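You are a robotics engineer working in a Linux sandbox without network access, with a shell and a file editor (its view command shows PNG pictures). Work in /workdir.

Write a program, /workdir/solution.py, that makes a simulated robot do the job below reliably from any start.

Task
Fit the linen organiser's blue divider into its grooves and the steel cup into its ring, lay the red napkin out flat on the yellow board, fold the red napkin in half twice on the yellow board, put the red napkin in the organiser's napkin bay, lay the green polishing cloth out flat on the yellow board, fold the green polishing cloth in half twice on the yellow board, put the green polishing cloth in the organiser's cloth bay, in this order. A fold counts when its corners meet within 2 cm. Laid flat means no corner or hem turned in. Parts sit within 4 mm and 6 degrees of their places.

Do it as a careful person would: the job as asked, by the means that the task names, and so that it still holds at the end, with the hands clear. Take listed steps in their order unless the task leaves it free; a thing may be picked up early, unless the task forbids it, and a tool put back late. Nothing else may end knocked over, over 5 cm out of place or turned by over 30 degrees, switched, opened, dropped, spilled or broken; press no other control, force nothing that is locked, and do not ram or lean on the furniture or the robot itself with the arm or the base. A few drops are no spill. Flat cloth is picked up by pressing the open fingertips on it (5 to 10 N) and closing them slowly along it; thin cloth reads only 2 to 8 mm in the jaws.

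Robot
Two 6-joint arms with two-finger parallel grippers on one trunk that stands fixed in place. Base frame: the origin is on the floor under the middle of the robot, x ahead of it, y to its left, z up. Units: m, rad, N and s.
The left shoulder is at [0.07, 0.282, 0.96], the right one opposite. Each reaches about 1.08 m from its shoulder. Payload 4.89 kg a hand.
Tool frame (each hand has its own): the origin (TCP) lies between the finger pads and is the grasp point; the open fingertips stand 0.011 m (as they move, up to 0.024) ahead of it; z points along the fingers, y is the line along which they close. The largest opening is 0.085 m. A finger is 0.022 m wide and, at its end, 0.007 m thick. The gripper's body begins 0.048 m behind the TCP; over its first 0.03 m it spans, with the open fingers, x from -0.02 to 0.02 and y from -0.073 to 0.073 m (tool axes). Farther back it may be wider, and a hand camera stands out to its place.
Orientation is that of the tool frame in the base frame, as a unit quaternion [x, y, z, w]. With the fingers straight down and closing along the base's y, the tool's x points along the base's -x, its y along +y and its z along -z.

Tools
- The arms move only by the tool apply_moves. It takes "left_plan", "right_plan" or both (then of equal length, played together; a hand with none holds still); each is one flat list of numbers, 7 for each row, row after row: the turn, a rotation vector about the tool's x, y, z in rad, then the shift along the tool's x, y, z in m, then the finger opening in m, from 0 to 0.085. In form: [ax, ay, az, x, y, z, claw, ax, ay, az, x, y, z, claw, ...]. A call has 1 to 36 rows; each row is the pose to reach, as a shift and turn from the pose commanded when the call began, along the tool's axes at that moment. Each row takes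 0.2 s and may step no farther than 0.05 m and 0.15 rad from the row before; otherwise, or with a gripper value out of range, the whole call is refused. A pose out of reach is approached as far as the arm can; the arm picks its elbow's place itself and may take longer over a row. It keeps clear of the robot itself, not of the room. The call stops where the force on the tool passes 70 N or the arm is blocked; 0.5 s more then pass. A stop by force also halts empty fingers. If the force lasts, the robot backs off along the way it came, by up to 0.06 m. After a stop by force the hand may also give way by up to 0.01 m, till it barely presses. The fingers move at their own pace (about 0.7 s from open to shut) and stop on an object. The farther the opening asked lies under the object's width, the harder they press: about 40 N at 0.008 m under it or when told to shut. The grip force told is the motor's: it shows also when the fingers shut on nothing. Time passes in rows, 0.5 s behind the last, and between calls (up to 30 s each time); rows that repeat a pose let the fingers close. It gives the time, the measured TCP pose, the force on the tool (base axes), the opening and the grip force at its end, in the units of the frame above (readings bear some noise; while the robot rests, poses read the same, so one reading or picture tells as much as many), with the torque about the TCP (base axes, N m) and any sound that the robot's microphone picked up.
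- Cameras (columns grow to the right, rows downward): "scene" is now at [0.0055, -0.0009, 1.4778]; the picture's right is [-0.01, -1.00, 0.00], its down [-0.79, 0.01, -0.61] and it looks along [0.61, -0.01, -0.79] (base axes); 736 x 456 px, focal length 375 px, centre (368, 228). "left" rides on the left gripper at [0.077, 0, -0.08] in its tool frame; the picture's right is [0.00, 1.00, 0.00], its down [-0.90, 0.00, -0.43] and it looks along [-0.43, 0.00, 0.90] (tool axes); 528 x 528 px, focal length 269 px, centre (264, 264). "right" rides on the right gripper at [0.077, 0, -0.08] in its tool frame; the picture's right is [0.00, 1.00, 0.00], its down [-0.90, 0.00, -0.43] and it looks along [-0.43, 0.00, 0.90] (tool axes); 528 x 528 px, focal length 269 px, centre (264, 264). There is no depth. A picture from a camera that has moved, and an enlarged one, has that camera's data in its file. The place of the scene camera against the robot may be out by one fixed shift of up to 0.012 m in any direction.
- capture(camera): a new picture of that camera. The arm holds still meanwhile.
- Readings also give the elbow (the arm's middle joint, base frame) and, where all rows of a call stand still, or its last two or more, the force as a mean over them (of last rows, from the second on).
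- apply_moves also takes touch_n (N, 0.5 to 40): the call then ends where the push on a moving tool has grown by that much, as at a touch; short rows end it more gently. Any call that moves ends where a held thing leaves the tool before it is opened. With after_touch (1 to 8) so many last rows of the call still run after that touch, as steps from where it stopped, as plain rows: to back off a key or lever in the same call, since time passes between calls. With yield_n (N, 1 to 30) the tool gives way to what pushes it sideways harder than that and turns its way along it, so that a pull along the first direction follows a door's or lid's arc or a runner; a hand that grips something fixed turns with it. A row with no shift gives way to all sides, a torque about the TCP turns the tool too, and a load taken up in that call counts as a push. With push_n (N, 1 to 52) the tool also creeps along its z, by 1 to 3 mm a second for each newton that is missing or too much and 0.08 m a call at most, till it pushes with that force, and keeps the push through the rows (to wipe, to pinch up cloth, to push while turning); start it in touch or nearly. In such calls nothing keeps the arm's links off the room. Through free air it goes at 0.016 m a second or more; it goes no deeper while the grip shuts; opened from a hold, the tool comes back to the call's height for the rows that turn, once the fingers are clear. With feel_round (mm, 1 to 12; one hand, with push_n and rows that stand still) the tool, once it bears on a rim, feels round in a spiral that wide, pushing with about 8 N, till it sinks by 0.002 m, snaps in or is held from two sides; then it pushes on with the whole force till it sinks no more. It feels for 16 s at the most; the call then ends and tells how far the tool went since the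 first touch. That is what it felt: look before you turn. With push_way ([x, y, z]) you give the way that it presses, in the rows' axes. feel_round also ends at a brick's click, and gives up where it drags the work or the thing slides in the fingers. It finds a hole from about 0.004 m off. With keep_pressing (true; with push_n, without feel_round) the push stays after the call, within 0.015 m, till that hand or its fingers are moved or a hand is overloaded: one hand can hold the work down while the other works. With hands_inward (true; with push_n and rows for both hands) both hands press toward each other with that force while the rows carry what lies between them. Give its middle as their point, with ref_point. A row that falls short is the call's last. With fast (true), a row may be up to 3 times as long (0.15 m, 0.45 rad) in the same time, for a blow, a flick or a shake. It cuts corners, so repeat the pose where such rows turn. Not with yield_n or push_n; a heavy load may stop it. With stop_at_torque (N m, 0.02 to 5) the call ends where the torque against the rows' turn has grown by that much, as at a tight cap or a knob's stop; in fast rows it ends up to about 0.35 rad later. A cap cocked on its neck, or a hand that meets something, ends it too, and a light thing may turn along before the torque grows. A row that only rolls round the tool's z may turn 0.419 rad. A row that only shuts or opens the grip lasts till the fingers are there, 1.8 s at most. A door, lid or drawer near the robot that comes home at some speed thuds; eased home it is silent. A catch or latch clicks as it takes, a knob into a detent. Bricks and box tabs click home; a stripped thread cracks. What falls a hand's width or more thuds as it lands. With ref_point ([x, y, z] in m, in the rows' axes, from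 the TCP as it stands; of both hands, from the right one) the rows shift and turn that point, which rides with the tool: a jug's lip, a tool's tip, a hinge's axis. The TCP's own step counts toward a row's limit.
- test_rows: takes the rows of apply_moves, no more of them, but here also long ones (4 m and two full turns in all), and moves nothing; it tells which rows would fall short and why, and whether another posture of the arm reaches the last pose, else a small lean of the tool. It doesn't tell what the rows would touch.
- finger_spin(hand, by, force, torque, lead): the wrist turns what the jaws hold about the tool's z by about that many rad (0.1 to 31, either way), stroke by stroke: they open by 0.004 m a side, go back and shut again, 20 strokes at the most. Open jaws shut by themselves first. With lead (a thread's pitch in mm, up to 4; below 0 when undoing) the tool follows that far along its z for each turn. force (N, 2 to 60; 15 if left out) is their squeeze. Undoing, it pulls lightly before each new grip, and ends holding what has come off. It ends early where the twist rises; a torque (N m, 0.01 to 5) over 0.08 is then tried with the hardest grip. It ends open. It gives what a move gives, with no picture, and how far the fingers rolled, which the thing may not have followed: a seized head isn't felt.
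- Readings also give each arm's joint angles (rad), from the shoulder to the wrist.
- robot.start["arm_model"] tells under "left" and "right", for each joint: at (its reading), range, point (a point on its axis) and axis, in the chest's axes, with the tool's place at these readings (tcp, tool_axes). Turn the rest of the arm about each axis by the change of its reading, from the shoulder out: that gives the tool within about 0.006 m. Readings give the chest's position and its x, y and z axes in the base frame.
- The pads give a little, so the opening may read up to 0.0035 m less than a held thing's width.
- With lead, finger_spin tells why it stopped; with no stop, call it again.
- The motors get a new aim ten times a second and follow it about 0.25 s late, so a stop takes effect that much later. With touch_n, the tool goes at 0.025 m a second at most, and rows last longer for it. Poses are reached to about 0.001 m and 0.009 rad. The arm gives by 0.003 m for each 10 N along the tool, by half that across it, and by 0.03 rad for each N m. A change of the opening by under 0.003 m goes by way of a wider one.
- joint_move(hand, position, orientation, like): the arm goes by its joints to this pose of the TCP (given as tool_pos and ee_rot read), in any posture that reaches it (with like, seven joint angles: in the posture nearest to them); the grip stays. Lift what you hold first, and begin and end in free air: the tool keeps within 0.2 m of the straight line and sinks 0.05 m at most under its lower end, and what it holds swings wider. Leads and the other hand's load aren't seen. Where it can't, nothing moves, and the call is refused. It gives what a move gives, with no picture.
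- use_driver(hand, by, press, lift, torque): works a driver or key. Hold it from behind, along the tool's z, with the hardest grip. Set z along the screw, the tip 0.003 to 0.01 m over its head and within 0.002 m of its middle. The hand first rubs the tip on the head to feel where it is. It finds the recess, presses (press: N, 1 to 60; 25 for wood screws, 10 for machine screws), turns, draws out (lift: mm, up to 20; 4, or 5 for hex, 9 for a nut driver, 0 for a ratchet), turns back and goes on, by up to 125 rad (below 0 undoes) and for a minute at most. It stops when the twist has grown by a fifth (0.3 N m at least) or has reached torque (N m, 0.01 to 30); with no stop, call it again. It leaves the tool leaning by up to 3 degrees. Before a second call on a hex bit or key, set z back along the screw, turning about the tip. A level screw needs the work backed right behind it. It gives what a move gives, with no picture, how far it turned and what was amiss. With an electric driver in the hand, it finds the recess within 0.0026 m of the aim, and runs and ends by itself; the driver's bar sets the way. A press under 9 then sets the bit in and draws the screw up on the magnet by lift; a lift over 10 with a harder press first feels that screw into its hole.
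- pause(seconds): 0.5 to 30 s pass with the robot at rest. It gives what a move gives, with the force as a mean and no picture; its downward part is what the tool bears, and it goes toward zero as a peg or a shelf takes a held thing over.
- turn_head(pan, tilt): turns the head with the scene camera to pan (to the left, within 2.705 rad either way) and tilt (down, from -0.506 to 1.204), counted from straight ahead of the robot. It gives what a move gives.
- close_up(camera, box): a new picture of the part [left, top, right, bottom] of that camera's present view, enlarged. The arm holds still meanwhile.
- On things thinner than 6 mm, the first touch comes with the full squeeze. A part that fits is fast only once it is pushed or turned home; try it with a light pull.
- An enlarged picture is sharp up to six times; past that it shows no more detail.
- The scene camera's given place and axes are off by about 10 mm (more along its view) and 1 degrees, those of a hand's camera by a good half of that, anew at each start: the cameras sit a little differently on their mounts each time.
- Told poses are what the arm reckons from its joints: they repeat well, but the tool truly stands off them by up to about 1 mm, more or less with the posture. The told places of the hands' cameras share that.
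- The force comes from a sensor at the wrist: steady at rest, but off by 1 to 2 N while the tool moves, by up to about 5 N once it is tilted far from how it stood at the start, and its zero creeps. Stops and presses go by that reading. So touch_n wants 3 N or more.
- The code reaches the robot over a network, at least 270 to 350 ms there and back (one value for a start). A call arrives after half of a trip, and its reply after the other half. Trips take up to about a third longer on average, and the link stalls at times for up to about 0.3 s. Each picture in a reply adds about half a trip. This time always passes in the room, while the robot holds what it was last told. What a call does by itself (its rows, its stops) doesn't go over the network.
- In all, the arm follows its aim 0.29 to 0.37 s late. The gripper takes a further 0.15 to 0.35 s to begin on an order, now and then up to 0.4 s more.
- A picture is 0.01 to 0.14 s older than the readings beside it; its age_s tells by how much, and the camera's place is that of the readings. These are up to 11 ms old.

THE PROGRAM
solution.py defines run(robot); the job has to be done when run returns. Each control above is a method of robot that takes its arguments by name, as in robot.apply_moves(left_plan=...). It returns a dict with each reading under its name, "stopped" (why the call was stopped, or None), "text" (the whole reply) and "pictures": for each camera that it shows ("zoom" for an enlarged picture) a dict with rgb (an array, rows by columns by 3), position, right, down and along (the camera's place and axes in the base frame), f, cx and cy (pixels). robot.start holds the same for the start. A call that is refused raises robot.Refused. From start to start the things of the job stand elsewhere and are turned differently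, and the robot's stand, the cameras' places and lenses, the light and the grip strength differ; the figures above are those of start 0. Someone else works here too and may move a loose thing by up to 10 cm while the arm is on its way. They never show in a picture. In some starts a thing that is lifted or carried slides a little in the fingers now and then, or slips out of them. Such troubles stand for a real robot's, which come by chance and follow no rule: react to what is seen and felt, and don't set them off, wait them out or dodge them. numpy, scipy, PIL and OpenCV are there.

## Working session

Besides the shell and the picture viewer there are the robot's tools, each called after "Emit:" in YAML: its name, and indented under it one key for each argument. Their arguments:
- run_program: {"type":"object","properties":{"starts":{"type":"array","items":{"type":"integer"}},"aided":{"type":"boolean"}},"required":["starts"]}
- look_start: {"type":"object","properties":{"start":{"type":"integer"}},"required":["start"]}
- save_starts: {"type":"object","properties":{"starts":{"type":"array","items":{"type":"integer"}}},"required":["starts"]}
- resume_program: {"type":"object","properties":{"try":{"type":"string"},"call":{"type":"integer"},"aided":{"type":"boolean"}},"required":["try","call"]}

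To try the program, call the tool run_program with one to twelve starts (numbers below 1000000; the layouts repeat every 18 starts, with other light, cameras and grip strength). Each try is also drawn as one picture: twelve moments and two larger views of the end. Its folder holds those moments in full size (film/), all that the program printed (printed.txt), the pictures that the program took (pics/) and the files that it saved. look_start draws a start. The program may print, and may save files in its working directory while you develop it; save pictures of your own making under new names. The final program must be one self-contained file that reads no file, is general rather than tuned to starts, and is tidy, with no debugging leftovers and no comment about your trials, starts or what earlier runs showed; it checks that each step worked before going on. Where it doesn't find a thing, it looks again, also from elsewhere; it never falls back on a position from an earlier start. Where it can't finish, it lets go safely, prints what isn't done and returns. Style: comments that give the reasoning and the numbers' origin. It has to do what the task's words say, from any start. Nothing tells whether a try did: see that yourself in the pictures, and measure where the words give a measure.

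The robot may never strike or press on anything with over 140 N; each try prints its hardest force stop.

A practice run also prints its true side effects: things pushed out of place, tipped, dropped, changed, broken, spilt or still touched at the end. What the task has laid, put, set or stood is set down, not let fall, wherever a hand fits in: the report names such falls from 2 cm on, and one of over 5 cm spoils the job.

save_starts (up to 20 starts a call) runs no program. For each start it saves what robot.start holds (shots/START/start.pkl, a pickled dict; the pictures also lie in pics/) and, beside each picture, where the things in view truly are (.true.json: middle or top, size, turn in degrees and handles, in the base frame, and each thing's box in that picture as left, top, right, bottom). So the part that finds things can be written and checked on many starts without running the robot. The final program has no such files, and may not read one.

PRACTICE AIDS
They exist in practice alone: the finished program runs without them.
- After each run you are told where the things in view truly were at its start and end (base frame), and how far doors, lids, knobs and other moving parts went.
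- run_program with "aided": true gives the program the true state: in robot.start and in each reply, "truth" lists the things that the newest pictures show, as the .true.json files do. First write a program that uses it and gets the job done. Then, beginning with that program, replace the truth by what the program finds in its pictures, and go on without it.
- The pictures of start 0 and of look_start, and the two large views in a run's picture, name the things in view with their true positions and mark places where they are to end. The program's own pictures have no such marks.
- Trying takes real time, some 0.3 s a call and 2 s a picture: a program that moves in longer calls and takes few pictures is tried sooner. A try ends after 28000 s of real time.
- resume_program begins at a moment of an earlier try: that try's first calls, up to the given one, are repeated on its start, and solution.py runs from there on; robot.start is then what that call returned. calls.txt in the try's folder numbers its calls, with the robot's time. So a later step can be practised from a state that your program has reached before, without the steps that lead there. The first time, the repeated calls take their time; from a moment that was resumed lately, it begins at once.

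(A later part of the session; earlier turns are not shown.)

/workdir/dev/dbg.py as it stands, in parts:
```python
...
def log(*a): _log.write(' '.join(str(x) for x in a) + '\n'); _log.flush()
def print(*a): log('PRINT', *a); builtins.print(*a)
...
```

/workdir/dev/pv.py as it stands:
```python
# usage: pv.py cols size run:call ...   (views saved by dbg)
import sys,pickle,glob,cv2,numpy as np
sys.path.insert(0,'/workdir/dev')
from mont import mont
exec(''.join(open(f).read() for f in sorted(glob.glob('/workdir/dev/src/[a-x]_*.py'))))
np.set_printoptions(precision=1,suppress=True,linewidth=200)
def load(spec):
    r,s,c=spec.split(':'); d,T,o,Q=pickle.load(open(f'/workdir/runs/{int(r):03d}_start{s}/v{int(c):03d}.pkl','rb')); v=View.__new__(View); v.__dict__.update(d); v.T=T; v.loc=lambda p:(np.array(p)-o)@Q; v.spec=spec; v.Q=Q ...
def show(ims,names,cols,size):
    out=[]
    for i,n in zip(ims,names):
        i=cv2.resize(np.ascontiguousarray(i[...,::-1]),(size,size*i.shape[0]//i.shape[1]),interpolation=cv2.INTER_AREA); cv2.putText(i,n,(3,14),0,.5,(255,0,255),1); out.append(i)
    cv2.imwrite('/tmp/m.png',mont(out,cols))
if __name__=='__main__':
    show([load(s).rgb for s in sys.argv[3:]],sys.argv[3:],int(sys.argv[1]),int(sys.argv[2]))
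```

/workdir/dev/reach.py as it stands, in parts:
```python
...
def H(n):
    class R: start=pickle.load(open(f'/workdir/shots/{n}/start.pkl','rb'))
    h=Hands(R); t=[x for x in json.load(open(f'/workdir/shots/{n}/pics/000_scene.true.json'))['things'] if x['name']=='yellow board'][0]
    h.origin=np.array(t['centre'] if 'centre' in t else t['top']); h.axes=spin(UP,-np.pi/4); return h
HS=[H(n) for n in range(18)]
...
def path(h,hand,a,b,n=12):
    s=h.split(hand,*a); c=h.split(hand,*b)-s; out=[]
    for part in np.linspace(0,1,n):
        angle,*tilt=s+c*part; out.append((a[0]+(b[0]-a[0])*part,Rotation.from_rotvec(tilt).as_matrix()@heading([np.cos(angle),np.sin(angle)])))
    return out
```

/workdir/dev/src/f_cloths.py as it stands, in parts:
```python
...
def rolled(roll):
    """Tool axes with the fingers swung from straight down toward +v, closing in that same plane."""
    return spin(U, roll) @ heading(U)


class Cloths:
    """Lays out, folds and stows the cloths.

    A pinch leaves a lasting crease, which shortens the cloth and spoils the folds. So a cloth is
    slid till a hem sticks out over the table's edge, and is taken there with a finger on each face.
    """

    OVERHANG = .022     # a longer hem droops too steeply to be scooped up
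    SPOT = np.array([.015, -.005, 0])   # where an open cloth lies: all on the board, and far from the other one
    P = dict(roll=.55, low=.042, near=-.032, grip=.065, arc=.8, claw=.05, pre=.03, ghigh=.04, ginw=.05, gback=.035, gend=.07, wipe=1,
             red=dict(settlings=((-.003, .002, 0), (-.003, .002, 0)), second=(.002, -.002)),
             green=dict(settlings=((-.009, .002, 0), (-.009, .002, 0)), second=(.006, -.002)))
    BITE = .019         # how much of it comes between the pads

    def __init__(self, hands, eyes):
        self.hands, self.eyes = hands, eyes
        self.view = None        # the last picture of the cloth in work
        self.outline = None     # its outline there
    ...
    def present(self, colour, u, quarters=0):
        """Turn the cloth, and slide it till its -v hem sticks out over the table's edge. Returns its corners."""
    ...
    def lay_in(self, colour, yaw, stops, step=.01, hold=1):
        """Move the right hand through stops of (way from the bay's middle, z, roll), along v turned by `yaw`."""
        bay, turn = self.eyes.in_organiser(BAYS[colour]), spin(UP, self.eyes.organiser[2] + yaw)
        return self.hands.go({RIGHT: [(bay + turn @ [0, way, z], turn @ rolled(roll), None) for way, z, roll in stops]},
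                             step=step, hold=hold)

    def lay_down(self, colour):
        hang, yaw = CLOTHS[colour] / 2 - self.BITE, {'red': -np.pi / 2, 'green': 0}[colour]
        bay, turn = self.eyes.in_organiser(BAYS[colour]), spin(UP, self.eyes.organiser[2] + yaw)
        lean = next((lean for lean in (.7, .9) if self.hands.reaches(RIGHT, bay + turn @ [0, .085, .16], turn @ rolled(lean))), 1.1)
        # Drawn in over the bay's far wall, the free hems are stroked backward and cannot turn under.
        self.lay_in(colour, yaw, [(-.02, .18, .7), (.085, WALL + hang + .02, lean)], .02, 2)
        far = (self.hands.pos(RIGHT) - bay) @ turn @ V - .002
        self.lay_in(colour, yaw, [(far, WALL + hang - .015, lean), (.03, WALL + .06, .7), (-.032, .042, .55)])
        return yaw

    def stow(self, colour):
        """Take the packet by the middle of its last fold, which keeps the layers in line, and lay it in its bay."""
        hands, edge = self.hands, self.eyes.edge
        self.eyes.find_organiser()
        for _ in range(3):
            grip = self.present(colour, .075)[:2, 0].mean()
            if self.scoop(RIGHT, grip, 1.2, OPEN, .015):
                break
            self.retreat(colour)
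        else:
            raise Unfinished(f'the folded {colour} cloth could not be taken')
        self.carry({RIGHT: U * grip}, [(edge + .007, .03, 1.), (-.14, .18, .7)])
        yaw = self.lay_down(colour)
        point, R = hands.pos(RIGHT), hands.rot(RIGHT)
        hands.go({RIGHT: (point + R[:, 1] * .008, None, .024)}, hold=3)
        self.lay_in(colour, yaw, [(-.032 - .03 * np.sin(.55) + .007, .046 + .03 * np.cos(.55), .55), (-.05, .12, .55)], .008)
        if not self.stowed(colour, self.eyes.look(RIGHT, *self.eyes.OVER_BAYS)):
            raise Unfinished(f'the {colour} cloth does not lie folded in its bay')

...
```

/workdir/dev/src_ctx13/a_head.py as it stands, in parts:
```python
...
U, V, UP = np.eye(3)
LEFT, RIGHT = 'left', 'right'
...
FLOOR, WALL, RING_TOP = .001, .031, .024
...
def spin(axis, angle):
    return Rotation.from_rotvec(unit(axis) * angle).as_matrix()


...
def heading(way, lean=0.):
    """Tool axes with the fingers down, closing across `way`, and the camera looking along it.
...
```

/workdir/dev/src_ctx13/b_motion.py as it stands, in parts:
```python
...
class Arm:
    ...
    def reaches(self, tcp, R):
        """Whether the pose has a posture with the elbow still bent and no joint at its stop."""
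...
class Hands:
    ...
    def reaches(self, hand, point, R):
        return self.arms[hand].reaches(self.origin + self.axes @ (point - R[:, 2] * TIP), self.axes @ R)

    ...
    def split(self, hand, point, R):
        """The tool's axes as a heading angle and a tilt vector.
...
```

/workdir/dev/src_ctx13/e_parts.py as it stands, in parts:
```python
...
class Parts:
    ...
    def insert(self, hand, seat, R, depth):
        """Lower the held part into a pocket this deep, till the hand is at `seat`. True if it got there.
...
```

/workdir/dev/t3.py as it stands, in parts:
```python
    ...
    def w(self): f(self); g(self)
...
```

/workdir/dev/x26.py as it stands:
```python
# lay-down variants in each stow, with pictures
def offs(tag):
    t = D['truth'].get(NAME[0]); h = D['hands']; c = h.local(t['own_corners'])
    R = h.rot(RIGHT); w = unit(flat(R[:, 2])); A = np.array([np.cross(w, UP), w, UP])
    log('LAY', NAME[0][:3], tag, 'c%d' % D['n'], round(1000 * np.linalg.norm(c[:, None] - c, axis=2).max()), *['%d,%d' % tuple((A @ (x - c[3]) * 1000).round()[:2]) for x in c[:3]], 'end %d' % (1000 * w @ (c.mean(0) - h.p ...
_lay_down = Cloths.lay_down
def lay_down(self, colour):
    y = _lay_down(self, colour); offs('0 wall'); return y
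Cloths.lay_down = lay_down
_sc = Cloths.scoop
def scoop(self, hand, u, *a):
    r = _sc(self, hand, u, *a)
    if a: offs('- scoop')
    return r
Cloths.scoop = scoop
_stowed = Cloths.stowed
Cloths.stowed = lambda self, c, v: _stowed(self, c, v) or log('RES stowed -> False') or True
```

```bash
cd /workdir/dev; cat > st2.py <<'E'
import sys,glob,re,numpy as np
rows=[]
for r in sys.argv[1:]:
  for d in sorted(glob.glob(f'/workdir/runs/{int(r):03d}_*')):
    L=open(d+'/log.txt',errors='ignore').read().split('\n')
    for i,l in enumerate(L):
        if l.startswith('LAY') and 'scoop' in l:
            a=l.split(); c=next(x for x in L[i:] if ' carry ' in x).split(); b=next(x for x in L[i:] if ' wall ' in x).split()
            C=np.array([x.split(',') for x in c[2:6]],int); O=lambda w:np.array([x.split(',') for x in w[6:9]],int)
            ch=(O(b)-O(a))
            rows.append((a[1],C[3,1],'%s %s %s L%-2d hang v+140 %s z %s du %s | change from c3 %s -> %s'%(a[1],r,d[-3:],int(d[-3:])%18,C[[3,0,1,2],1]+140,C[[3,0,1,2],2],C[[0,1,2],0]-C[3,0],' '.join('%d,%d'%tuple(x) for x in ch),b[5])))
for x in sorted(rows): print(x[2])
E
python3 st2.py 82 84 85
```

```text
gre 82 186 L6  hang v+140 [-16  -9   3   3] z [57 68 71 82] du [-25 -25 -30] | change from c3 -1,5 2,7 0,7 -> 12
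gre 82 176 L14 hang v+140 [-15 -13   1   5] z [58 62 64 74] du [-13 -10 -11] | change from c3 3,12 1,12 -2,10 -> 12
gre 82 191 L11 hang v+140 [-12   4  10  14] z [58 67 75 82] du [-15  -4 -16] | change from c3 -12,9 -11,11 -14,9 -> 19
gre 82 193 L13 hang v+140 [-11  -3  12  13] z [57 65 67 77] du [-25 -19 -20] | change from c3 -4,3 2,7 0,7 -> 10
gre 82 180 L0  hang v+140 [-9 -7  6  6] z [55 61 67 79] du [-18 -19 -28] | change from c3 -3,4 0,5 -4,1 -> 14
gre 85 186 L6  hang v+140 [-9 -7 12 13] z [56 61 64 72] du [-14  -8 -12] | change from c3 -3,3 -2,4 -5,4 -> 12
gre 84 183 L3  hang v+140 [-6 -4 13 11] z [58 62 66 78] du [-12 -15 -26] | change from c3 5,14 2,13 -1,12 -> 18
gre 84 186 L6  hang v+140 [-6 -2  3  3] z [62 62 68 77] du [-24 -29 -38] | change from c3 -11,7 -26,3 -29,0 -> 49
gre 85 192 L12 hang v+140 [-6  6 14 16] z [58 65 67 76] du [-21 -17 -20] | change from c3 -5,-1 -5,0 -5,1 -> 8
gre 84 190 L10 hang v+140 [-5 -7  4  9] z [57 64 69 80] du [-20 -21 -26] | change from c3 -3,4 7,13 3,12 -> 15
gre 84 187 L7  hang v+140 [-3  2  8 10] z [56 65 67 80] du [-36 -36 -41] | change from c3 -8,5 -10,2 -9,4 -> 30
gre 85 182 L2  hang v+140 [-3  4 17 18] z [57 62 64 71] du [-18 -14 -15] | change from c3 -5,6 -12,4 -12,5 -> 14
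gre 84 189 L9  hang v+140 [-2  0  6  6] z [57 61 67 79] du [-15 -17 -20] | change from c3 -3,3 2,8 -1,6 -> 16
gre 84 199 L1  hang v+140 [-2 -6  3  6] z [54 61 67 78] du [-20 -22 -30] | change from c3 -8,2 -4,4 -7,2 -> 25
gre 85 176 L14 hang v+140 [-2 -2 13 14] z [57 61 65 72] du [-15 -11 -15] | change from c3 -5,5 -11,3 -12,4 -> 13
gre 82 199 L1  hang v+140 [ 1 -4 10  2] z [57 64 71 84] du [ -5  -9 -31] | change from c3 -3,5 2,9 0,6 -> 28
gre 85 185 L5  hang v+140 [ 1  8 18 22] z [58 58 62 70] du [-17 -16 -16] | change from c3 -6,5 -7,6 -10,7 -> 13
gre 84 176 L14 hang v+140 [ 3  2 10 12] z [64 68 70 81] du [-14 -14 -20] | change from c3 -6,7 -7,7 -8,7 -> 23
gre 85 191 L11 hang v+140 [ 3 -7  7  8] z [65 67 68 80] du [-11 -12 -16] | change from c3 -19,-3 -20,-4 -21,-2 -> 20
gre 82 183 L3  hang v+140 [ 5  9 10 10] z [67 70 79 91] du [ -4   2 -12] | change from c3 5,17 2,16 -7,7 -> 22
gre 82 190 L10 hang v+140 [ 6  5  9 12] z [65 67 69 78] du [-7  0 -3] | change from c3 1,13 1,12 0,12 -> 14
gre 85 199 L1  hang v+140 [ 6 10 12 14] z [66 68 70 78] du [-8 -2 -5] | change from c3 -10,1 -13,-1 -13,2 -> 14
gre 84 191 L11 hang v+140 [  7 -23 -15 -15] z [60 57 59 73] du [-25 -29 -33] | change from c3 -39,5 -32,3 -37,-3 -> 54
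gre 84 195 L15 hang v+140 [ 7  1 15 15] z [63 68 68 78] du [-17 -17 -22] | change from c3 -10,4 -10,3 -11,4 -> 26
gre 82 187 L7  hang v+140 [ 9 13 13 13] z [67 70 74 84] du [ -8  -6 -14] | change from c3 0,8 -3,7 -4,5 -> 22
gre 84 173 L11 hang v+140 [ 9 -3  6  8] z [61 64 67 76] du [-17 -22 -22] | change from c3 -8,1 -10,1 -13,1 -> 27
gre 85 187 L7  hang v+140 [10 15 18 19] z [63 68 70 79] du [-12  -5 -12] | change from c3 -7,4 -10,3 -12,3 -> 15
gre 82 196 L16 hang v+140 [12 17 18 24] z [66 69 73 82] du [ -5  -3 -12] | change from c3 2,13 -6,8 -7,8 -> 12
gre 84 178 L16 hang v+140 [13  7 13 14] z [64 66 67 77] du [-21 -24 -21] | change from c3 -6,2 -7,1 -11,0 -> 22
gre 85 184 L4  hang v+140 [17 22 24 24] z [65 67 67 76] du [-10  -3  -8] | change from c3 -14,5 -17,3 -18,4 -> 22
red 85 182 L2  hang v+140 [-7 -6  9 10] z [75 77 76 89] du [-5 -1 -7] | change from c3 -13,32 -12,31 -17,31 -> 40
red 85 187 L7  hang v+140 [-4 -6 10 15] z [74 79 78 87] du [ -8  -6 -15] | change from c3 -1,14 -1,13 -1,13 -> 21
red 84 189 L9  hang v+140 [-3  2 12 15] z [71 74 80 91] du [ -9  -2 -14] | change from c3 1,6 1,8 -5,4 -> 14
red 84 176 L14 hang v+140 [-1  0 13 15] z [72 73 79 90] du [ -8  -3 -15] | change from c3 4,9 -1,9 0,7 -> 10
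red 85 192 L12 hang v+140 [-1  7 17 21] z [69 70 75 86] du [-14  -9 -12] | change from c3 -2,7 0,9 0,8 -> 12
red 82 176 L14 hang v+140 [1 1 5 9] z [76 77 78 86] du [-6 -4 -6] | change from c3 3,5 5,5 7,6 -> 9
red 85 176 L14 hang v+140 [ 1  5 18 15] z [71 74 79 86] du [-10   2  -8] | change from c3 2,5 2,6 0,7 -> 14
red 85 191 L11 hang v+140 [ 1 11 16 21] z [72 76 79 86] du [-12  -3  -8] | change from c3 1,5 1,7 0,7 -> 9
red 84 186 L6  hang v+140 [ 3  5 10 18] z [79 76 78 86] du [-2  9  6] | change from c3 0,7 0,7 -1,9 -> 13
red 85 184 L4  hang v+140 [ 3  3 11 17] z [76 75 81 88] du [-7 -1 -6] | change from c3 -1,5 -1,5 -1,5 -> 10
red 85 199 L1  hang v+140 [ 3  5  7 13] z [76 77 81 89] du [-4  9 -1] | change from c3 3,6 0,9 -3,7 -> 10
red 82 186 L6  hang v+140 [ 5  7  8 16] z [73 75 80 87] du [-5  0 -2] | change from c3 2,8 3,10 2,11 -> 10
red 84 199 L1  hang v+140 [ 6  7 11 14] z [78 78 79 86] du [-4  4  3] | change from c3 3,10 1,7 1,10 -> 13
red 85 185 L5  hang v+140 [6 6 6 9] z [80 79 78 88] du [-1  5  1] | change from c3 1,8 2,7 3,9 -> 14
red 82 183 L3  hang v+140 [ 7  7  9 13] z [74 78 79 86] du [ -9  -7 -10] | change from c3 3,6 3,5 1,6 -> 6
red 82 193 L13 hang v+140 [ 7 11 10 17] z [76 78 84 91] du [-4  1 -4] | change from c3 1,7 4,10 2,10 -> 9
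red 84 195 L15 hang v+140 [ 7  7  9 13] z [80 81 80 88] du [-6  3 -2] | change from c3 4,5 1,3 2,3 -> 11
red 85 186 L6  hang v+140 [ 7  7 14 22] z [76 76 76 86] du [-1  4  2] | change from c3 2,8 0,7 0,8 -> 12
red 82 190 L10 hang v+140 [ 8  5 10 19] z [72 74 78 88] du [ -7 -11 -19] | change from c3 2,8 2,8 2,9 -> 11
red 84 173 L11 hang v+140 [10 13 13 15] z [77 83 83 93] du [-13  -7 -14] | change from c3 1,9 -3,4 -3,4 -> 9
red 84 183 L3  hang v+140 [10 13 11 19] z [76 76 79 89] du [-5  5 -4] | change from c3 0,8 -2,9 -2,9 -> 10
red 84 190 L10 hang v+140 [10 13 14 21] z [78 77 81 92] du [-2 -3 -7] | change from c3 2,7 1,10 -1,9 -> 12
red 82 199 L1  hang v+140 [11 15 15 16] z [76 76 83 91] du [-1 -1 -8] | change from c3 1,7 2,12 -2,10 -> 13
red 82 187 L7  hang v+140 [12 15 16 18] z [78 78 80 87] du [-2 -2 -1] | change from c3 2,4 2,10 4,9 -> 11
red 84 178 L16 hang v+140 [12 13 12 18] z [81 80 82 89] du [-4  5  6] | change from c3 2,9 2,7 2,8 -> 14
red 82 180 L0  hang v+140 [13 17 19 21] z [77 79 87 94] du [ -9  -8 -11] | change from c3 0,8 0,9 -4,9 -> 13
red 82 196 L16 hang v+140 [14 25 25 30] z [82 77 83 92] du [0 3 6] | change from c3 0,7 -1,4 -1,4 -> 13
red 84 187 L7  hang v+140 [15 18 18 23] z [80 79 77 88] du [-5 -1  0] | change from c3 2,7 3,9 5,11 -> 14
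red 84 191 L11 hang v+140 [17 18 18 21] z [76 75 78 86] du [-4  2  2] | change from c3 -1,9 -2,9 -1,12 -> 12
red 82 191 L11 hang v+140 [18 20 20 23] z [77 76 81 89] du [-4 -1 -2] | change from c3 -2,7 2,8 2,9 -> 10
```

```bash
cd /workdir/dev; cat reach.py | head -40; cat x12.py; cat > /tmp/g.py <<'E'
import sys,glob,re,numpy as np
for r in (82,84,85):
  for d in sorted(glob.glob(f'/workdir/runs/{int(r):03d}_*')):
    L=open(d+'/log.txt',errors='ignore').read().split('\n')
    for i,l in enumerate(L):
        if l.startswith('LAY') and 'scoop' in l and r>82:
            s=[x for x in L[:i] if 'seen' in x][-1].split(); S=np.array([x.split(',') for x in s[1:5]],int); g=S[:2,0].mean()
            sl=[x for x in L[:i] if ' slide ' in x][-1].split(); C=np.array([x.split(',') for x in sl[2:6]],int)
            c=next(x for x in L[i:] if ' carry ' in x).split(); H=np.array([x.split(',') for x in c[2:6]],int)
            print(l.split()[1],r,d[-3:],'seen u',S[:,0]-int(g),'true',C[[3,0,1,2],0]-int(g),'hang',H[[3,0,1,2],0]-int(g),c[-1])
E
python3 /tmp/g.py | sort
```

```text
import sys; sys.path.insert(0,'/workdir/dev')
from pv import *
import json
def H(n):
    class R: start=pickle.load(open(f'/workdir/shots/{n}/start.pkl','rb'))
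    h=Hands(R); t=[x for x in json.load(open(f'/workdir/shots/{n}/pics/000_scene.true.json'))['things'] if x['name']=='yellow board'][0]
    h.origin=np.array(t['centre'] if 'centre' in t else t['top']); h.axes=spin(UP,-np.pi/4); return h
HS=[H(n) for n in range(18)]
def rolled(cam,way,a): return spin(np.cross(-UP,way),a)@heading(cam)
def chk(tag,hand,p,R):
    bad=[n for n,h in enumerate(HS) if not h.reaches(hand,np.array(p,float),R)]
    print(tag,hand,p,'bad',bad)
def ik(h,hand,point,R):
    arm=h.arms[hand]; tcp=h.origin+h.axes@(point-R[:,2]*TIP); R=h.axes@R; angles=arm.rest.copy()
    for _ in range(60):
        at,turned,points,axes=arm.forward(angles)
        error=np.r_[tcp-at,Rotation.from_matrix(R@turned.T).as_rotvec()*.3]
        if np.linalg.norm(error)<3e-4: return angles,h.local(points),axes@h.axes
        J=np.c_[np.cross(axes,at-points),axes*.3].T
        step=J.T@np.linalg.solve(J@J.T+1e-4*np.eye(6),error); angles+=step*min(1,.5/np.abs(step).max()); angles[2]=max(angles[2],.02)
def rolled(cam,way,a,lean=0): return spin(np.cross(-UP,way),a)@heading(cam,lean)
def balls(h,hand,point,R):
    s=ik(h,hand,np.array(point,float),R)
    if s is None: return None
    a,p,ax=s; wc=np.array(point)-R[:,2]*WRIST; n=unit(p[1]-p[0]); out=[]
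    for A,B,r in ((p[0]-UP*.15,p[0],.07),(p[0],p[1]+n*.02,.06),(p[1],p[2]+n*.131,.055),(p[2]+n*.15,p[2],.055),(p[2],p[3],.04),(p[3]-n*.02,p[4],.04),(p[4]-unit(wc-p[4])*.01,wc,.04),(wc-R[:,2]*.02,point-R[:,2]*.09,.042)):
        out+=[np.r_[A+(B-A)*t,r] for t in np.linspace(0,1,12)]
    return np.array(out),a
def clear(h,l,r):
    A=balls(h,LEFT,*l); B=balls(h,RIGHT,*r)
    if A is None or B is None or not h.reaches(LEFT,np.array(l[0]),l[1]) or not h.reaches(RIGHT,np.array(r[0]),r[1]): return -9
    A,B=A[0],B[0]; return (np.linalg.norm(A[:,None,:3]-B[None,:,:3],axis=2)-A[:,None,3]-B[None,:,3]).min()
def path(h,hand,a,b,n=12):
    s=h.split(hand,*a); c=h.split(hand,*b)-s; out=[]
    for part in np.linspace(0,1,n):
        angle,*tilt=s+c*part; out.append((a[0]+(b[0]-a[0])*part,Rotation.from_rotvec(tilt).as_matrix()@heading([np.cos(angle),np.sin(angle)])))
    return out
def run(robot):
    hands, eyes, cl = setup(robot)
    VERB.append(1)
    try:
        colour, first, *a = next_variant().split(',')
        Cloths.P.update({k: float(v) for k, v in (x.split('=') for x in a)})
        cloth_steps(cl, colour, int(first))
    except Exception: log(traceback.format_exc()[-400:])
gre 84 173 seen u [-77  78  92 -58] true [-46 -53 -58 -58] hang [-29 -46 -51 -51] 3.5
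gre 84 176 seen u [-76  76  86 -60] true [-50 -59 -61 -64] hang [-43 -57 -57 -63] 3.9
gre 84 178 seen u [-78  78  89 -60] true [-46 -54 -60 -56] hang [-29 -50 -53 -50] 3.6
gre 84 183 seen u [-67  68  81 -58] true [-48 -54 -53 -59] hang [-32 -44 -47 -58] 4.0
gre 84 186 seen u [-76  77  90 -57] true [-45 -57 -59 -62] hang [-19 -43 -48 -57] 7.0
gre 84 187 seen u [-69  70  79 -73] true [-53 -65 -66 -72] hang [-24 -60 -60 -65] 3.6
gre 84 189 seen u [-75  75  80 -65] true [-56 -65 -67 -67] hang [-38 -53 -55 -58] 4.2
gre 84 190 seen u [-69  69  59 -71] true [-57 -69 -71 -72] hang [-39 -59 -60 -65] 3.5
gre 84 191 seen u [-69  70  59 -73] true [-59 -64 -72 -66] hang [-23 -48 -52 -56] 193
gre 84 195 seen u [-76  77  84 -52] true [-45 -52 -52 -56] hang [-35 -52 -52 -57] 4.0
gre 84 199 seen u [-70  70  66 -62] true [-54 -62 -66 -68] hang [-35 -55 -57 -65] 3.6
gre 85 176 seen u [-76  76  86 -59] true [-54 -59 -50 -54] hang [-32 -47 -43 -47] 3.9
gre 85 182 seen u [-69  69  74 -61] true [-59 -64 -57 -58] hang [-35 -53 -49 -50] 3.6
gre 85 184 seen u [-76  77  85 -53] true [-52 -61 -52 -54] hang [-46 -56 -49 -54] 4.0
gre 85 185 seen u [-77  77  86 -56] true [-56 -57 -53 -51] hang [-26 -43 -42 -42] 3.6
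gre 85 186 seen u [-76  77  85 -61] true [-58 -64 -54 -56] hang [-38 -52 -46 -50] 3.5
gre 85 187 seen u [-76  76  84 -60] true [-53 -60 -52 -55] hang [-45 -57 -50 -57] 3.6
gre 85 191 seen u [-76  76  83 -55] true [-60 -61 -56 -55] hang [-39 -50 -51 -55] 4.0
gre 85 192 seen u [-76  76  84 -58] true [-57 -60 -53 -55] hang [-33 -54 -50 -53] 3.2
gre 85 199 seen u [-76  76  86 -59] true [-57 -61 -51 -54] hang [-51 -59 -53 -56] 4.0
red 84 173 seen u [-63  64  78 -58] true [-53 -58 -48 -52] hang [-41 -54 -48 -55] 2.7
red 84 176 seen u [-63  64  88 -46] true [-39 -44 -34 -39] hang [-29 -37 -32 -44] 2.8
red 84 178 seen u [-65  65  76 -60] true [-54 -59 -49 -50] hang [-55 -59 -50 -49] 2.5
red 84 183 seen u [-64  64  75 -53] true [-47 -52 -47 -50] hang [-45 -50 -40 -49] 2.5
red 84 186 seen u [-65  66  78 -58] true [-57 -59 -51 -53] hang [-56 -58 -47 -50] 2.6
red 84 187 seen u [-65  65  74 -51] true [-51 -55 -50 -51] hang [-50 -55 -51 -50] 3.2
red 84 189 seen u [-62  62  82 -44] true [-39 -44 -34 -39] hang [-30 -39 -32 -44] 2.7
red 84 190 seen u [-63  64  73 -53] true [-51 -54 -48 -52] hang [-47 -49 -50 -54] 2.8
red 84 191 seen u [-65  66  77 -55] true [-48 -54 -51 -52] hang [-52 -56 -50 -50] 2.8
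red 84 195 seen u [-65  65  79 -47] true [-47 -51 -43 -47] hang [-47 -53 -44 -49] 3.2
red 84 199 seen u [-65  66  80 -50] true [-47 -50 -41 -44] hang [-47 -51 -43 -44] 2.7
red 85 176 seen u [-68  69  72 -53] true [-50 -52 -39 -47] hang [-36 -46 -34 -44] 3.1
red 85 182 seen u [-65  65  75 -47] true [-47 -48 -44 -45] hang [-43 -48 -44 -50] 2.3
red 85 184 seen u [-63  64  77 -45] true [-46 -45 -42 -42] hang [-37 -44 -38 -43] 2.7
red 85 185 seen u [-65  65  72 -53] true [-52 -55 -48 -52] hang [-54 -55 -49 -53] 3.3
red 85 186 seen u [-65  65  74 -52] true [-56 -57 -49 -54] hang [-54 -55 -50 -52] 2.9
red 85 187 seen u [-66  67  68 -51] true [-55 -55 -46 -49] hang [-29 -37 -35 -44] 2.8
red 85 191 seen u [-64  65  83 -47] true [-45 -47 -39 -43] hang [-33 -45 -36 -41] 2.8
red 85 192 seen u [-64  65  78 -50] true [-48 -50 -44 -46] hang [-29 -43 -38 -41] 2.4
red 85 199 seen u [-64  64  85 -48] true [-45 -49 -39 -44] hang [-45 -49 -36 -46] 2.7
```

```bash
cd /workdir/dev; cat > /tmp/r.py <<'E'
import sys; sys.path.insert(0,'/workdir/dev')
from reach import *
for col,bay,yaw,z in (('red',np.array([.26,-.05,0]),-np.pi/2,.157),('green',np.array([.26,.124,0]),0,.162)):
  for far in (.085,.1,.11):
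    for lean in (.7,.9,1.1,1.25):
      t=spin(UP,yaw); print(col,far,lean,[n for n,h in enumerate(HS) if not all(h.reaches(RIGHT,bay+t@[0,far,zz],t@spin(U,lean)@heading(U)) for zz in (z,z-.035))])
E
python3 /tmp/r.py; grep -n "RES gre f2\|RES red f2" ../runs/085_start184/log.txt ../runs/085_start182/log.txt ../runs/085_start191/log.txt; grep -c . ../runs/085_start184/calls.txt; grep -h "right: row\|right hand out" ../runs/08[1-5]*/log.txt | cut -c1-150 | head -20
```

```text
red 0.085 0.7 []
red 0.085 0.9 []
red 0.085 1.1 []
red 0.085 1.25 []
red 0.1 0.7 []
red 0.1 0.9 []
red 0.1 1.1 []
red 0.1 1.25 []
red 0.11 0.7 []
red 0.11 0.9 []
red 0.11 1.1 []
red 0.11 1.25 []
green 0.085 0.7 [1, 8, 9, 10]
green 0.085 0.9 [8, 10]
green 0.085 1.1 [8]
green 0.085 1.25 [8, 10]
green 0.1 0.7 [0, 1, 8, 9, 10, 13, 14]
green 0.1 0.9 [8, 10]
green 0.1 1.1 [8, 10]
green 0.1 1.25 [8, 10]
green 0.11 0.7 [0, 1, 8, 9, 10, 13, 14]
green 0.11 0.9 [1, 8, 9, 10]
green 0.11 1.1 [8, 10]
green 0.11 1.25 [1, 8, 9, 10]
../runs/085_start184/log.txt:40:RES red f2 c209 7 -2,2 2,0 2,1 -2,-3 top 34
../runs/085_start184/log.txt:79:RES gre f2 c304 11 -6,-3 3,4 0,1 3,-3 top 26
../runs/085_start182/log.txt:41:RES red f2 c204 8 -2,-1 2,3 1,1 -1,-4 top 32
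../runs/085_start182/log.txt:80:RES gre f2 c299 9 -5,-1 3,2 1,0 0,-2 top 26
../runs/085_start191/log.txt:40:RES red f2 c219 7 -3,0 4,1 1,0 -2,-1 top 34
../runs/085_start191/log.txt:79:RES gre f2 c314 12 -3,-1 2,5 3,2 -2,-6 top 26
334
     c220 TEXT right hand out of reach, approached as far as the arm can: row 19 (row 19: the arm would meet the robot's body; short by 0.017 m and 0.
     c222 TEXT right hand out of reach, approached as far as the arm can: row 8 (row 8: the arm would meet the robot's body; short by 0.005 m and 0.0 
     c327 TEXT right hand out of reach, approached as far as the arm can: row 19 (row 19: the arm would meet the robot's body; short by 0.013 m and 0.
     c329 TEXT right hand out of reach, approached as far as the arm can: row 8 (row 8: the arm would meet the robot's body; short by 0.004 m and 0.0 
     c235 TEXT right hand out of reach, approached as far as the arm can: row 19 (row 19: the arm would meet the robot's body; short by 0.014 m and 0.
     c237 TEXT right hand out of reach, approached as far as the arm can: row 8 (row 8: the arm would meet the robot's body; short by 0.003 m and 0.0 
     c336 TEXT right hand out of reach, approached as far as the arm can: row 19 (row 19: the arm would meet the robot's body; short by 0.016 m and 0.
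     c338 TEXT right hand out of reach, approached as far as the arm can: row 8 (row 8: the arm would meet the robot's body; short by 0.005 m and 0.0 
```

```bash
cd /workdir/dev; python3 - <<'E'
p='src/f_cloths.py'; s=open(p).read()
s=s.replace("gend=.07, wipe=1,","gend=.07, far=.1, off=0., dip=.015,")
s=s.replace("turn @ [0, way, z], turn @ rolled(roll)","turn @ [self.P['off'], way, z], turn @ rolled(roll)")
s=s.replace("bay + turn @ [0, .085, .16]","bay + turn @ [0, self.P['far'], .16]")
s=s.replace("(.085, WALL + hang + .02, lean)]","(self.P['far'], WALL + hang + .02, lean)]")
s=s.replace("[(far, WALL + hang - .015, lean), (.03,","[(far, WALL + hang - self.P['dip'], lean), (.03,")
s=s.replace("grip = self.present(colour, .075)[:2, 0].mean()","grip = self.present(colour, .075)[:2, 0].mean() + self.P['off']")
open(p,'w').write(s)
E
cat > lr.sh <<'E'
#!/bin/bash
# last N resumed tries: variant and the stow lines
for d in $(ls -dt /workdir/runs/*/ | head -${1:-4} | tac); do grep -h "VARIANT\|LAY\|RES\|carry\|TEXT\|Error" $d/log.txt | cut -c1-130; done
E
chmod +x lr.sh; echo "green,3,far=.105,off=0 green,3,far=.105,off=-.012 green,3,far=.085,off=-.012 green,3,far=.105,off=-.022" > queue; ./mk.sh dbg.py hooks.py x26.py x12.py
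```

```text
ok
```

Emit:
resume_program:
  try: "085_start184"
  call: 304
  aided: true

```text
start 184: the program ran to its end; ended at 854 s after 31 calls; force stops 0; side effects: none; picture: runs/086_start184/film.png
truly, at the start (base frame, m): divider middle [0.794, 0.06, 0.773], turned -46.0 degrees; straw cup middle [0.697, 0.147, 0.775], turned 146.0 degrees; red napkin middle [0.44, 0.053, 0.741], its own corners [[0.257, 0.052, 0.741], [0.434, -0.124, 0.74], [0.614, 0.053, 0.745], [0.437, 0.228, 0.741]], 100% lying open; yellow board top [0.651, -0.081, 0.744], turned -45.0 degrees; organiser's napkin bay top [0.799, -0.3, 0.745], turned -45.0 degrees; green polishing cloth middle [0.549, 0.229, 0.739], its own corners [[0.387, 0.23, 0.69], [0.514, 0.048, 0.741], [0.727, 0.202, 0.741], [0.571, 0.402, 0.718]], 99% lying open; organiser's cloth bay top [0.922, -0.177, 0.745], turned -45.0 degrees; divider rest middle [0.794, 0.06, 0.75], turned -46.0 degrees
truly, at the end (base frame, m): divider middle [0.861, -0.238, 0.772], turned -45.0 degrees; straw cup middle [0.881, -0.053, 0.78], turned -65.0 degrees; red napkin middle [0.786, -0.3, 0.751], its own corners [[0.873, -0.304, 0.746], [0.868, -0.304, 0.747], [0.868, -0.299, 0.749], [0.866, -0.297, 0.746]], 26% lying open; yellow board top [0.651, -0.081, 0.744], turned -45.0 degrees; organiser's napkin bay top [0.799, -0.3, 0.745], turned -45.0 degrees; green polishing cloth middle [0.928, -0.181, 0.75], its own corners [[0.929, -0.09, 0.748], [0.934, -0.094, 0.749], [0.928, -0.095, 0.75], [0.93, -0.099, 0.746]], 27% lying open; organiser's cloth bay top [0.922, -0.177, 0.745], turned -45.0 degrees; linen organiser middle [0.84, -0.217, 0.757], turned -45.0 degrees; divider rest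 middle [0.832, 0.048, 0.75], turned -57.0 degrees; chamber seal middle [0.993, 0.039, 0.761], turned 135.0 degrees; valve spring middle [0.933, 0.099, 0.763], turned 135.0 degrees; drying board middle [0.993, 0.095, 0.756], turned 45.0 degrees; chamber seal middle [1.05, 0.095, 0.761], turned 135.0 degrees; plunger middle [0.99, 0.156, 0.777], turned 135.0 degrees
```

Emit:
resume_program:
  try: "085_start184"
  call: 304
  aided: true

```text
start 184: the program ran to its end; ended at 854 s after 31 calls; force stops 0; side effects: none; picture: runs/087_start184/film.png
truly, at the start (base frame, m): divider middle [0.794, 0.06, 0.773], turned -46.0 degrees; straw cup middle [0.697, 0.147, 0.775], turned 146.0 degrees; red napkin middle [0.44, 0.053, 0.741], its own corners [[0.257, 0.052, 0.741], [0.434, -0.124, 0.74], [0.614, 0.053, 0.745], [0.437, 0.228, 0.741]], 100% lying open; yellow board top [0.651, -0.081, 0.744], turned -45.0 degrees; organiser's napkin bay top [0.799, -0.3, 0.745], turned -45.0 degrees; green polishing cloth middle [0.549, 0.229, 0.739], its own corners [[0.387, 0.23, 0.69], [0.514, 0.048, 0.741], [0.727, 0.202, 0.741], [0.571, 0.402, 0.718]], 99% lying open; organiser's cloth bay top [0.922, -0.177, 0.745], turned -45.0 degrees; divider rest middle [0.794, 0.06, 0.75], turned -46.0 degrees
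truly, at the end (base frame, m): divider middle [0.861, -0.238, 0.772], turned -45.0 degrees; straw cup middle [0.881, -0.053, 0.78], turned -65.0 degrees; red napkin middle [0.786, -0.3, 0.751], its own corners [[0.873, -0.304, 0.746], [0.868, -0.304, 0.747], [0.868, -0.299, 0.749], [0.866, -0.297, 0.746]], 26% lying open; yellow board top [0.651, -0.081, 0.744], turned -45.0 degrees; organiser's napkin bay top [0.799, -0.3, 0.745], turned -45.0 degrees; green polishing cloth middle [0.924, -0.177, 0.754], its own corners [[0.922, -0.089, 0.747], [0.927, -0.092, 0.749], [0.925, -0.092, 0.75], [0.927, -0.103, 0.746]], 26% lying open; organiser's cloth bay top [0.922, -0.177, 0.745], turned -45.0 degrees; linen organiser middle [0.84, -0.217, 0.757], turned -45.0 degrees; divider rest middle [0.832, 0.048, 0.75], turned -57.0 degrees; chamber seal middle [0.993, 0.039, 0.761], turned 135.0 degrees; valve spring middle [0.933, 0.099, 0.763], turned 135.0 degrees; drying board middle [0.993, 0.095, 0.756], turned 45.0 degrees; chamber seal middle [1.05, 0.095, 0.761], turned 135.0 degrees; plunger middle [0.99, 0.156, 0.777], turned 135.0 degrees
```

Emit:
resume_program:
  try: "085_start184"
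  call: 304
  aided: true

```text
start 184: the program ran to its end; ended at 854 s after 31 calls; force stops 0; side effects: none; picture: runs/088_start184/film.png
truly, at the start (base frame, m): divider middle [0.794, 0.06, 0.773], turned -46.0 degrees; straw cup middle [0.697, 0.147, 0.775], turned 146.0 degrees; red napkin middle [0.44, 0.053, 0.741], its own corners [[0.257, 0.052, 0.741], [0.434, -0.124, 0.74], [0.614, 0.053, 0.745], [0.437, 0.228, 0.741]], 100% lying open; yellow board top [0.651, -0.081, 0.744], turned -45.0 degrees; organiser's napkin bay top [0.799, -0.3, 0.745], turned -45.0 degrees; green polishing cloth middle [0.549, 0.229, 0.739], its own corners [[0.387, 0.23, 0.69], [0.514, 0.048, 0.741], [0.727, 0.202, 0.741], [0.571, 0.402, 0.718]], 99% lying open; organiser's cloth bay top [0.922, -0.177, 0.745], turned -45.0 degrees; divider rest middle [0.794, 0.06, 0.75], turned -46.0 degrees
truly, at the end (base frame, m): divider middle [0.861, -0.238, 0.772], turned -45.0 degrees; straw cup middle [0.881, -0.053, 0.78], turned -65.0 degrees; red napkin middle [0.786, -0.3, 0.751], its own corners [[0.873, -0.304, 0.746], [0.868, -0.304, 0.747], [0.868, -0.299, 0.749], [0.866, -0.297, 0.746]], 26% lying open; yellow board top [0.651, -0.081, 0.744], turned -45.0 degrees; organiser's napkin bay top [0.799, -0.3, 0.745], turned -45.0 degrees; green polishing cloth middle [0.924, -0.173, 0.753], its own corners [[0.915, -0.086, 0.746], [0.92, -0.086, 0.747], [0.916, -0.086, 0.748], [0.926, -0.1, 0.746]], 29% lying open; organiser's cloth bay top [0.922, -0.177, 0.745], turned -45.0 degrees; linen organiser middle [0.84, -0.217, 0.757], turned -45.0 degrees; divider rest middle [0.832, 0.048, 0.75], turned -57.0 degrees; chamber seal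 middle [0.993, 0.039, 0.761], turned 135.0 degrees; valve spring middle [0.933, 0.099, 0.763], turned 135.0 degrees; drying board middle [0.993, 0.095, 0.756], turned 45.0 degrees; chamber seal middle [1.05, 0.095, 0.761], turned 135.0 degrees; plunger middle [0.99, 0.156, 0.777], turned 135.0 degrees
```

Emit:
resume_program:
  try: "085_start184"
  call: 304
  aided: true

```text
start 184: the program ran to its end; ended at 854 s after 31 calls; force stops 0; side effects: none; picture: runs/089_start184/film.png
truly, at the start (base frame, m): divider middle [0.794, 0.06, 0.773], turned -46.0 degrees; straw cup middle [0.697, 0.147, 0.775], turned 146.0 degrees; red napkin middle [0.44, 0.053, 0.741], its own corners [[0.257, 0.052, 0.741], [0.434, -0.124, 0.74], [0.614, 0.053, 0.745], [0.437, 0.228, 0.741]], 100% lying open; yellow board top [0.651, -0.081, 0.744], turned -45.0 degrees; organiser's napkin bay top [0.799, -0.3, 0.745], turned -45.0 degrees; green polishing cloth middle [0.549, 0.229, 0.739], its own corners [[0.387, 0.23, 0.69], [0.514, 0.048, 0.741], [0.727, 0.202, 0.741], [0.571, 0.402, 0.718]], 99% lying open; organiser's cloth bay top [0.922, -0.177, 0.745], turned -45.0 degrees; divider rest middle [0.794, 0.06, 0.75], turned -46.0 degrees
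truly, at the end (base frame, m): divider middle [0.861, -0.238, 0.772], turned -45.0 degrees; straw cup middle [0.881, -0.053, 0.78], turned -65.0 degrees; red napkin middle [0.786, -0.3, 0.751], its own corners [[0.873, -0.304, 0.746], [0.868, -0.304, 0.747], [0.868, -0.299, 0.749], [0.866, -0.297, 0.746]], 26% lying open; yellow board top [0.651, -0.081, 0.744], turned -45.0 degrees; organiser's napkin bay top [0.799, -0.3, 0.745], turned -45.0 degrees; green polishing cloth middle [0.921, -0.176, 0.753], its own corners [[0.916, -0.089, 0.747], [0.924, -0.092, 0.749], [0.921, -0.092, 0.75], [0.922, -0.099, 0.746]], 27% lying open; organiser's cloth bay top [0.922, -0.177, 0.745], turned -45.0 degrees; linen organiser middle [0.84, -0.217, 0.757], turned -45.0 degrees; divider rest middle [0.832, 0.048, 0.75], turned -57.0 degrees; chamber seal middle [0.993, 0.039, 0.761], turned 135.0 degrees; valve spring middle [0.933, 0.099, 0.763], turned 135.0 degrees; drying board middle [0.993, 0.095, 0.756], turned 45.0 degrees; chamber seal middle [1.05, 0.095, 0.761], turned 135.0 degrees; plunger middle [0.99, 0.156, 0.777], turned 135.0 degrees
```

```bash
cd /workdir/dev; ./lr.sh 4
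```

```text
VARIANT green,3,far=.105,off=0
LAY gre - scoop c24 8 -8,1 -1,3 -4,-4 end 110
  c25 carry 18,-122,66 26,-119,67 20,-117,75 28,-125,65 top 194 r 4.0
LAY gre 0 wall c27 9 -7,6 0,8 -5,4 end 97
RES gre bay c31 9 -4,2 2,3 -1,-2 3,-3 top 25
VARIANT green,3,far=.105,off=-.012
LAY gre - scoop c24 9 -8,0 -3,3 -5,-2 end 108
  c25 carry 18,-131,68 22,-123,69 21,-119,76 39,-142,63 top 193 r 3.6
LAY gre 0 wall c27 14 -13,5 -7,7 -10,4 end 93
RES gre bay c31 15 -6,1 0,3 -2,1 8,-5 top 38
VARIANT green,3,far=.085,off=-.012
LAY gre - scoop c24 8 -8,-1 -2,4 -4,-1 end 104
  c25 carry 17,-131,68 21,-122,70 18,-119,77 40,-144,64 top 193 r 3.6
LAY gre 0 wall c27 18 -18,2 -14,6 -17,3 end 89
RES gre bay c31 18 -5,-1 -2,3 -5,0 12,-3 top 28
VARIANT green,3,far=.105,off=-.022
LAY gre - scoop c24 8 -8,-1 -1,4 -4,-1 end 104
  c25 carry 14,-137,68 21,-126,69 17,-123,78 23,-140,68 top 193 r 4.0
LAY gre 0 wall c27 12 -11,3 -4,6 -6,3 end 90
RES gre bay c31 12 -6,-1 2,3 -1,1 5,-3 top 38
```

```bash
cd /workdir/dev; cat > rest.py <<'E'
import sys,glob,pickle,numpy as np
sys.path.insert(0,'/workdir/dev')
for r in sys.argv[1:]:
  for d in sorted(glob.glob(f'/workdir/runs/{int(r):03d}_*')):
    first={}; out=[]; last=0
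    for f in sorted(glob.glob(d+'/v*.pkl')):
        _,T,o,A=pickle.load(open(f,'rb'))
        t=T.get('divider rest')
        if t:
            p=np.array(t['centre']); first.setdefault(0,(p,t['yaw'])); m=np.linalg.norm(p-first[0][0])*1000
            if abs(m-last)>4: out.append('c%s %d mm %d deg'%(f[-7:-4],m,(t['yaw']-first[0][1]+90)%180-90)); last=m
    if out: print(r,d[-3:],'L%d'%(int(d[-3:])%18),((first[0][0]-o)@A*1000).round(),out)
E
python3 rest.py 81 82 84 85; sed -n 1,22p ../runs/085_start184/log.txt | cut -c1-150
```

```text
85 184 L4 [  2. 201.   7.] ['c086 39 mm -11 deg']
RES edge -0.1766 [-1.4,-0.1,0.0]
 144 c60 insert right [259.5,36.8,29.0] 0.03 -> True
 149 c64 divider_seated right -> True
     TRUE divider [260.0,37.5,28.7] yaw -0.0 tilt 0
 201 c84 free_cup [-128.0,193.0,0.0] -> None
 240 c98 raise_cup [-42.0,178.0,0.0] [-1000.0,-0.0,-0.0] False -> None
 306 c127 insert right [143.1,180.9,44.0] 0.023 -> True
     TRUE straw cup [143.4,182.6,36.7] yaw -20.0 tilt 0
RES parts c137
     seen -372,-183 -126,-182 -118,68 -364,30
     seen -372,-183 -126,-182 -118,68 -364,30
  c148 slide -343,-185,-2 -94,-181,-3 -96,67,2 -343,63,-2 top 7
     seen -343,-182 -97,-180 -94,66 -336,25
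  c155 slide -113,-189,-3 136,-181,-3 131,69,2 -118,61,2 top 4
     seen -111,-189 135,-181 132,69 -120,60
  c161 slide -111,-132,2 138,-131,2 140,121,2 -109,120,2 top 4
     seen -112,-131 137,-133 143,118 -107,122
RES red flat c163 248 352 top 4
  c167 slide -113,-198,-11 137,-193,-8 132,57,2 -115,52,2 top 4
     seen -109,-196 135,-190 133,57 -115,52
  c174 scoop -111,-198,12 137,-194,-9 131,56,2 -118,48,2 top 12 l 2.1
  c175 carry -111,-186,24 135,-196,-8 131,55,2 -119,46,2 top 24 l 1.7
```

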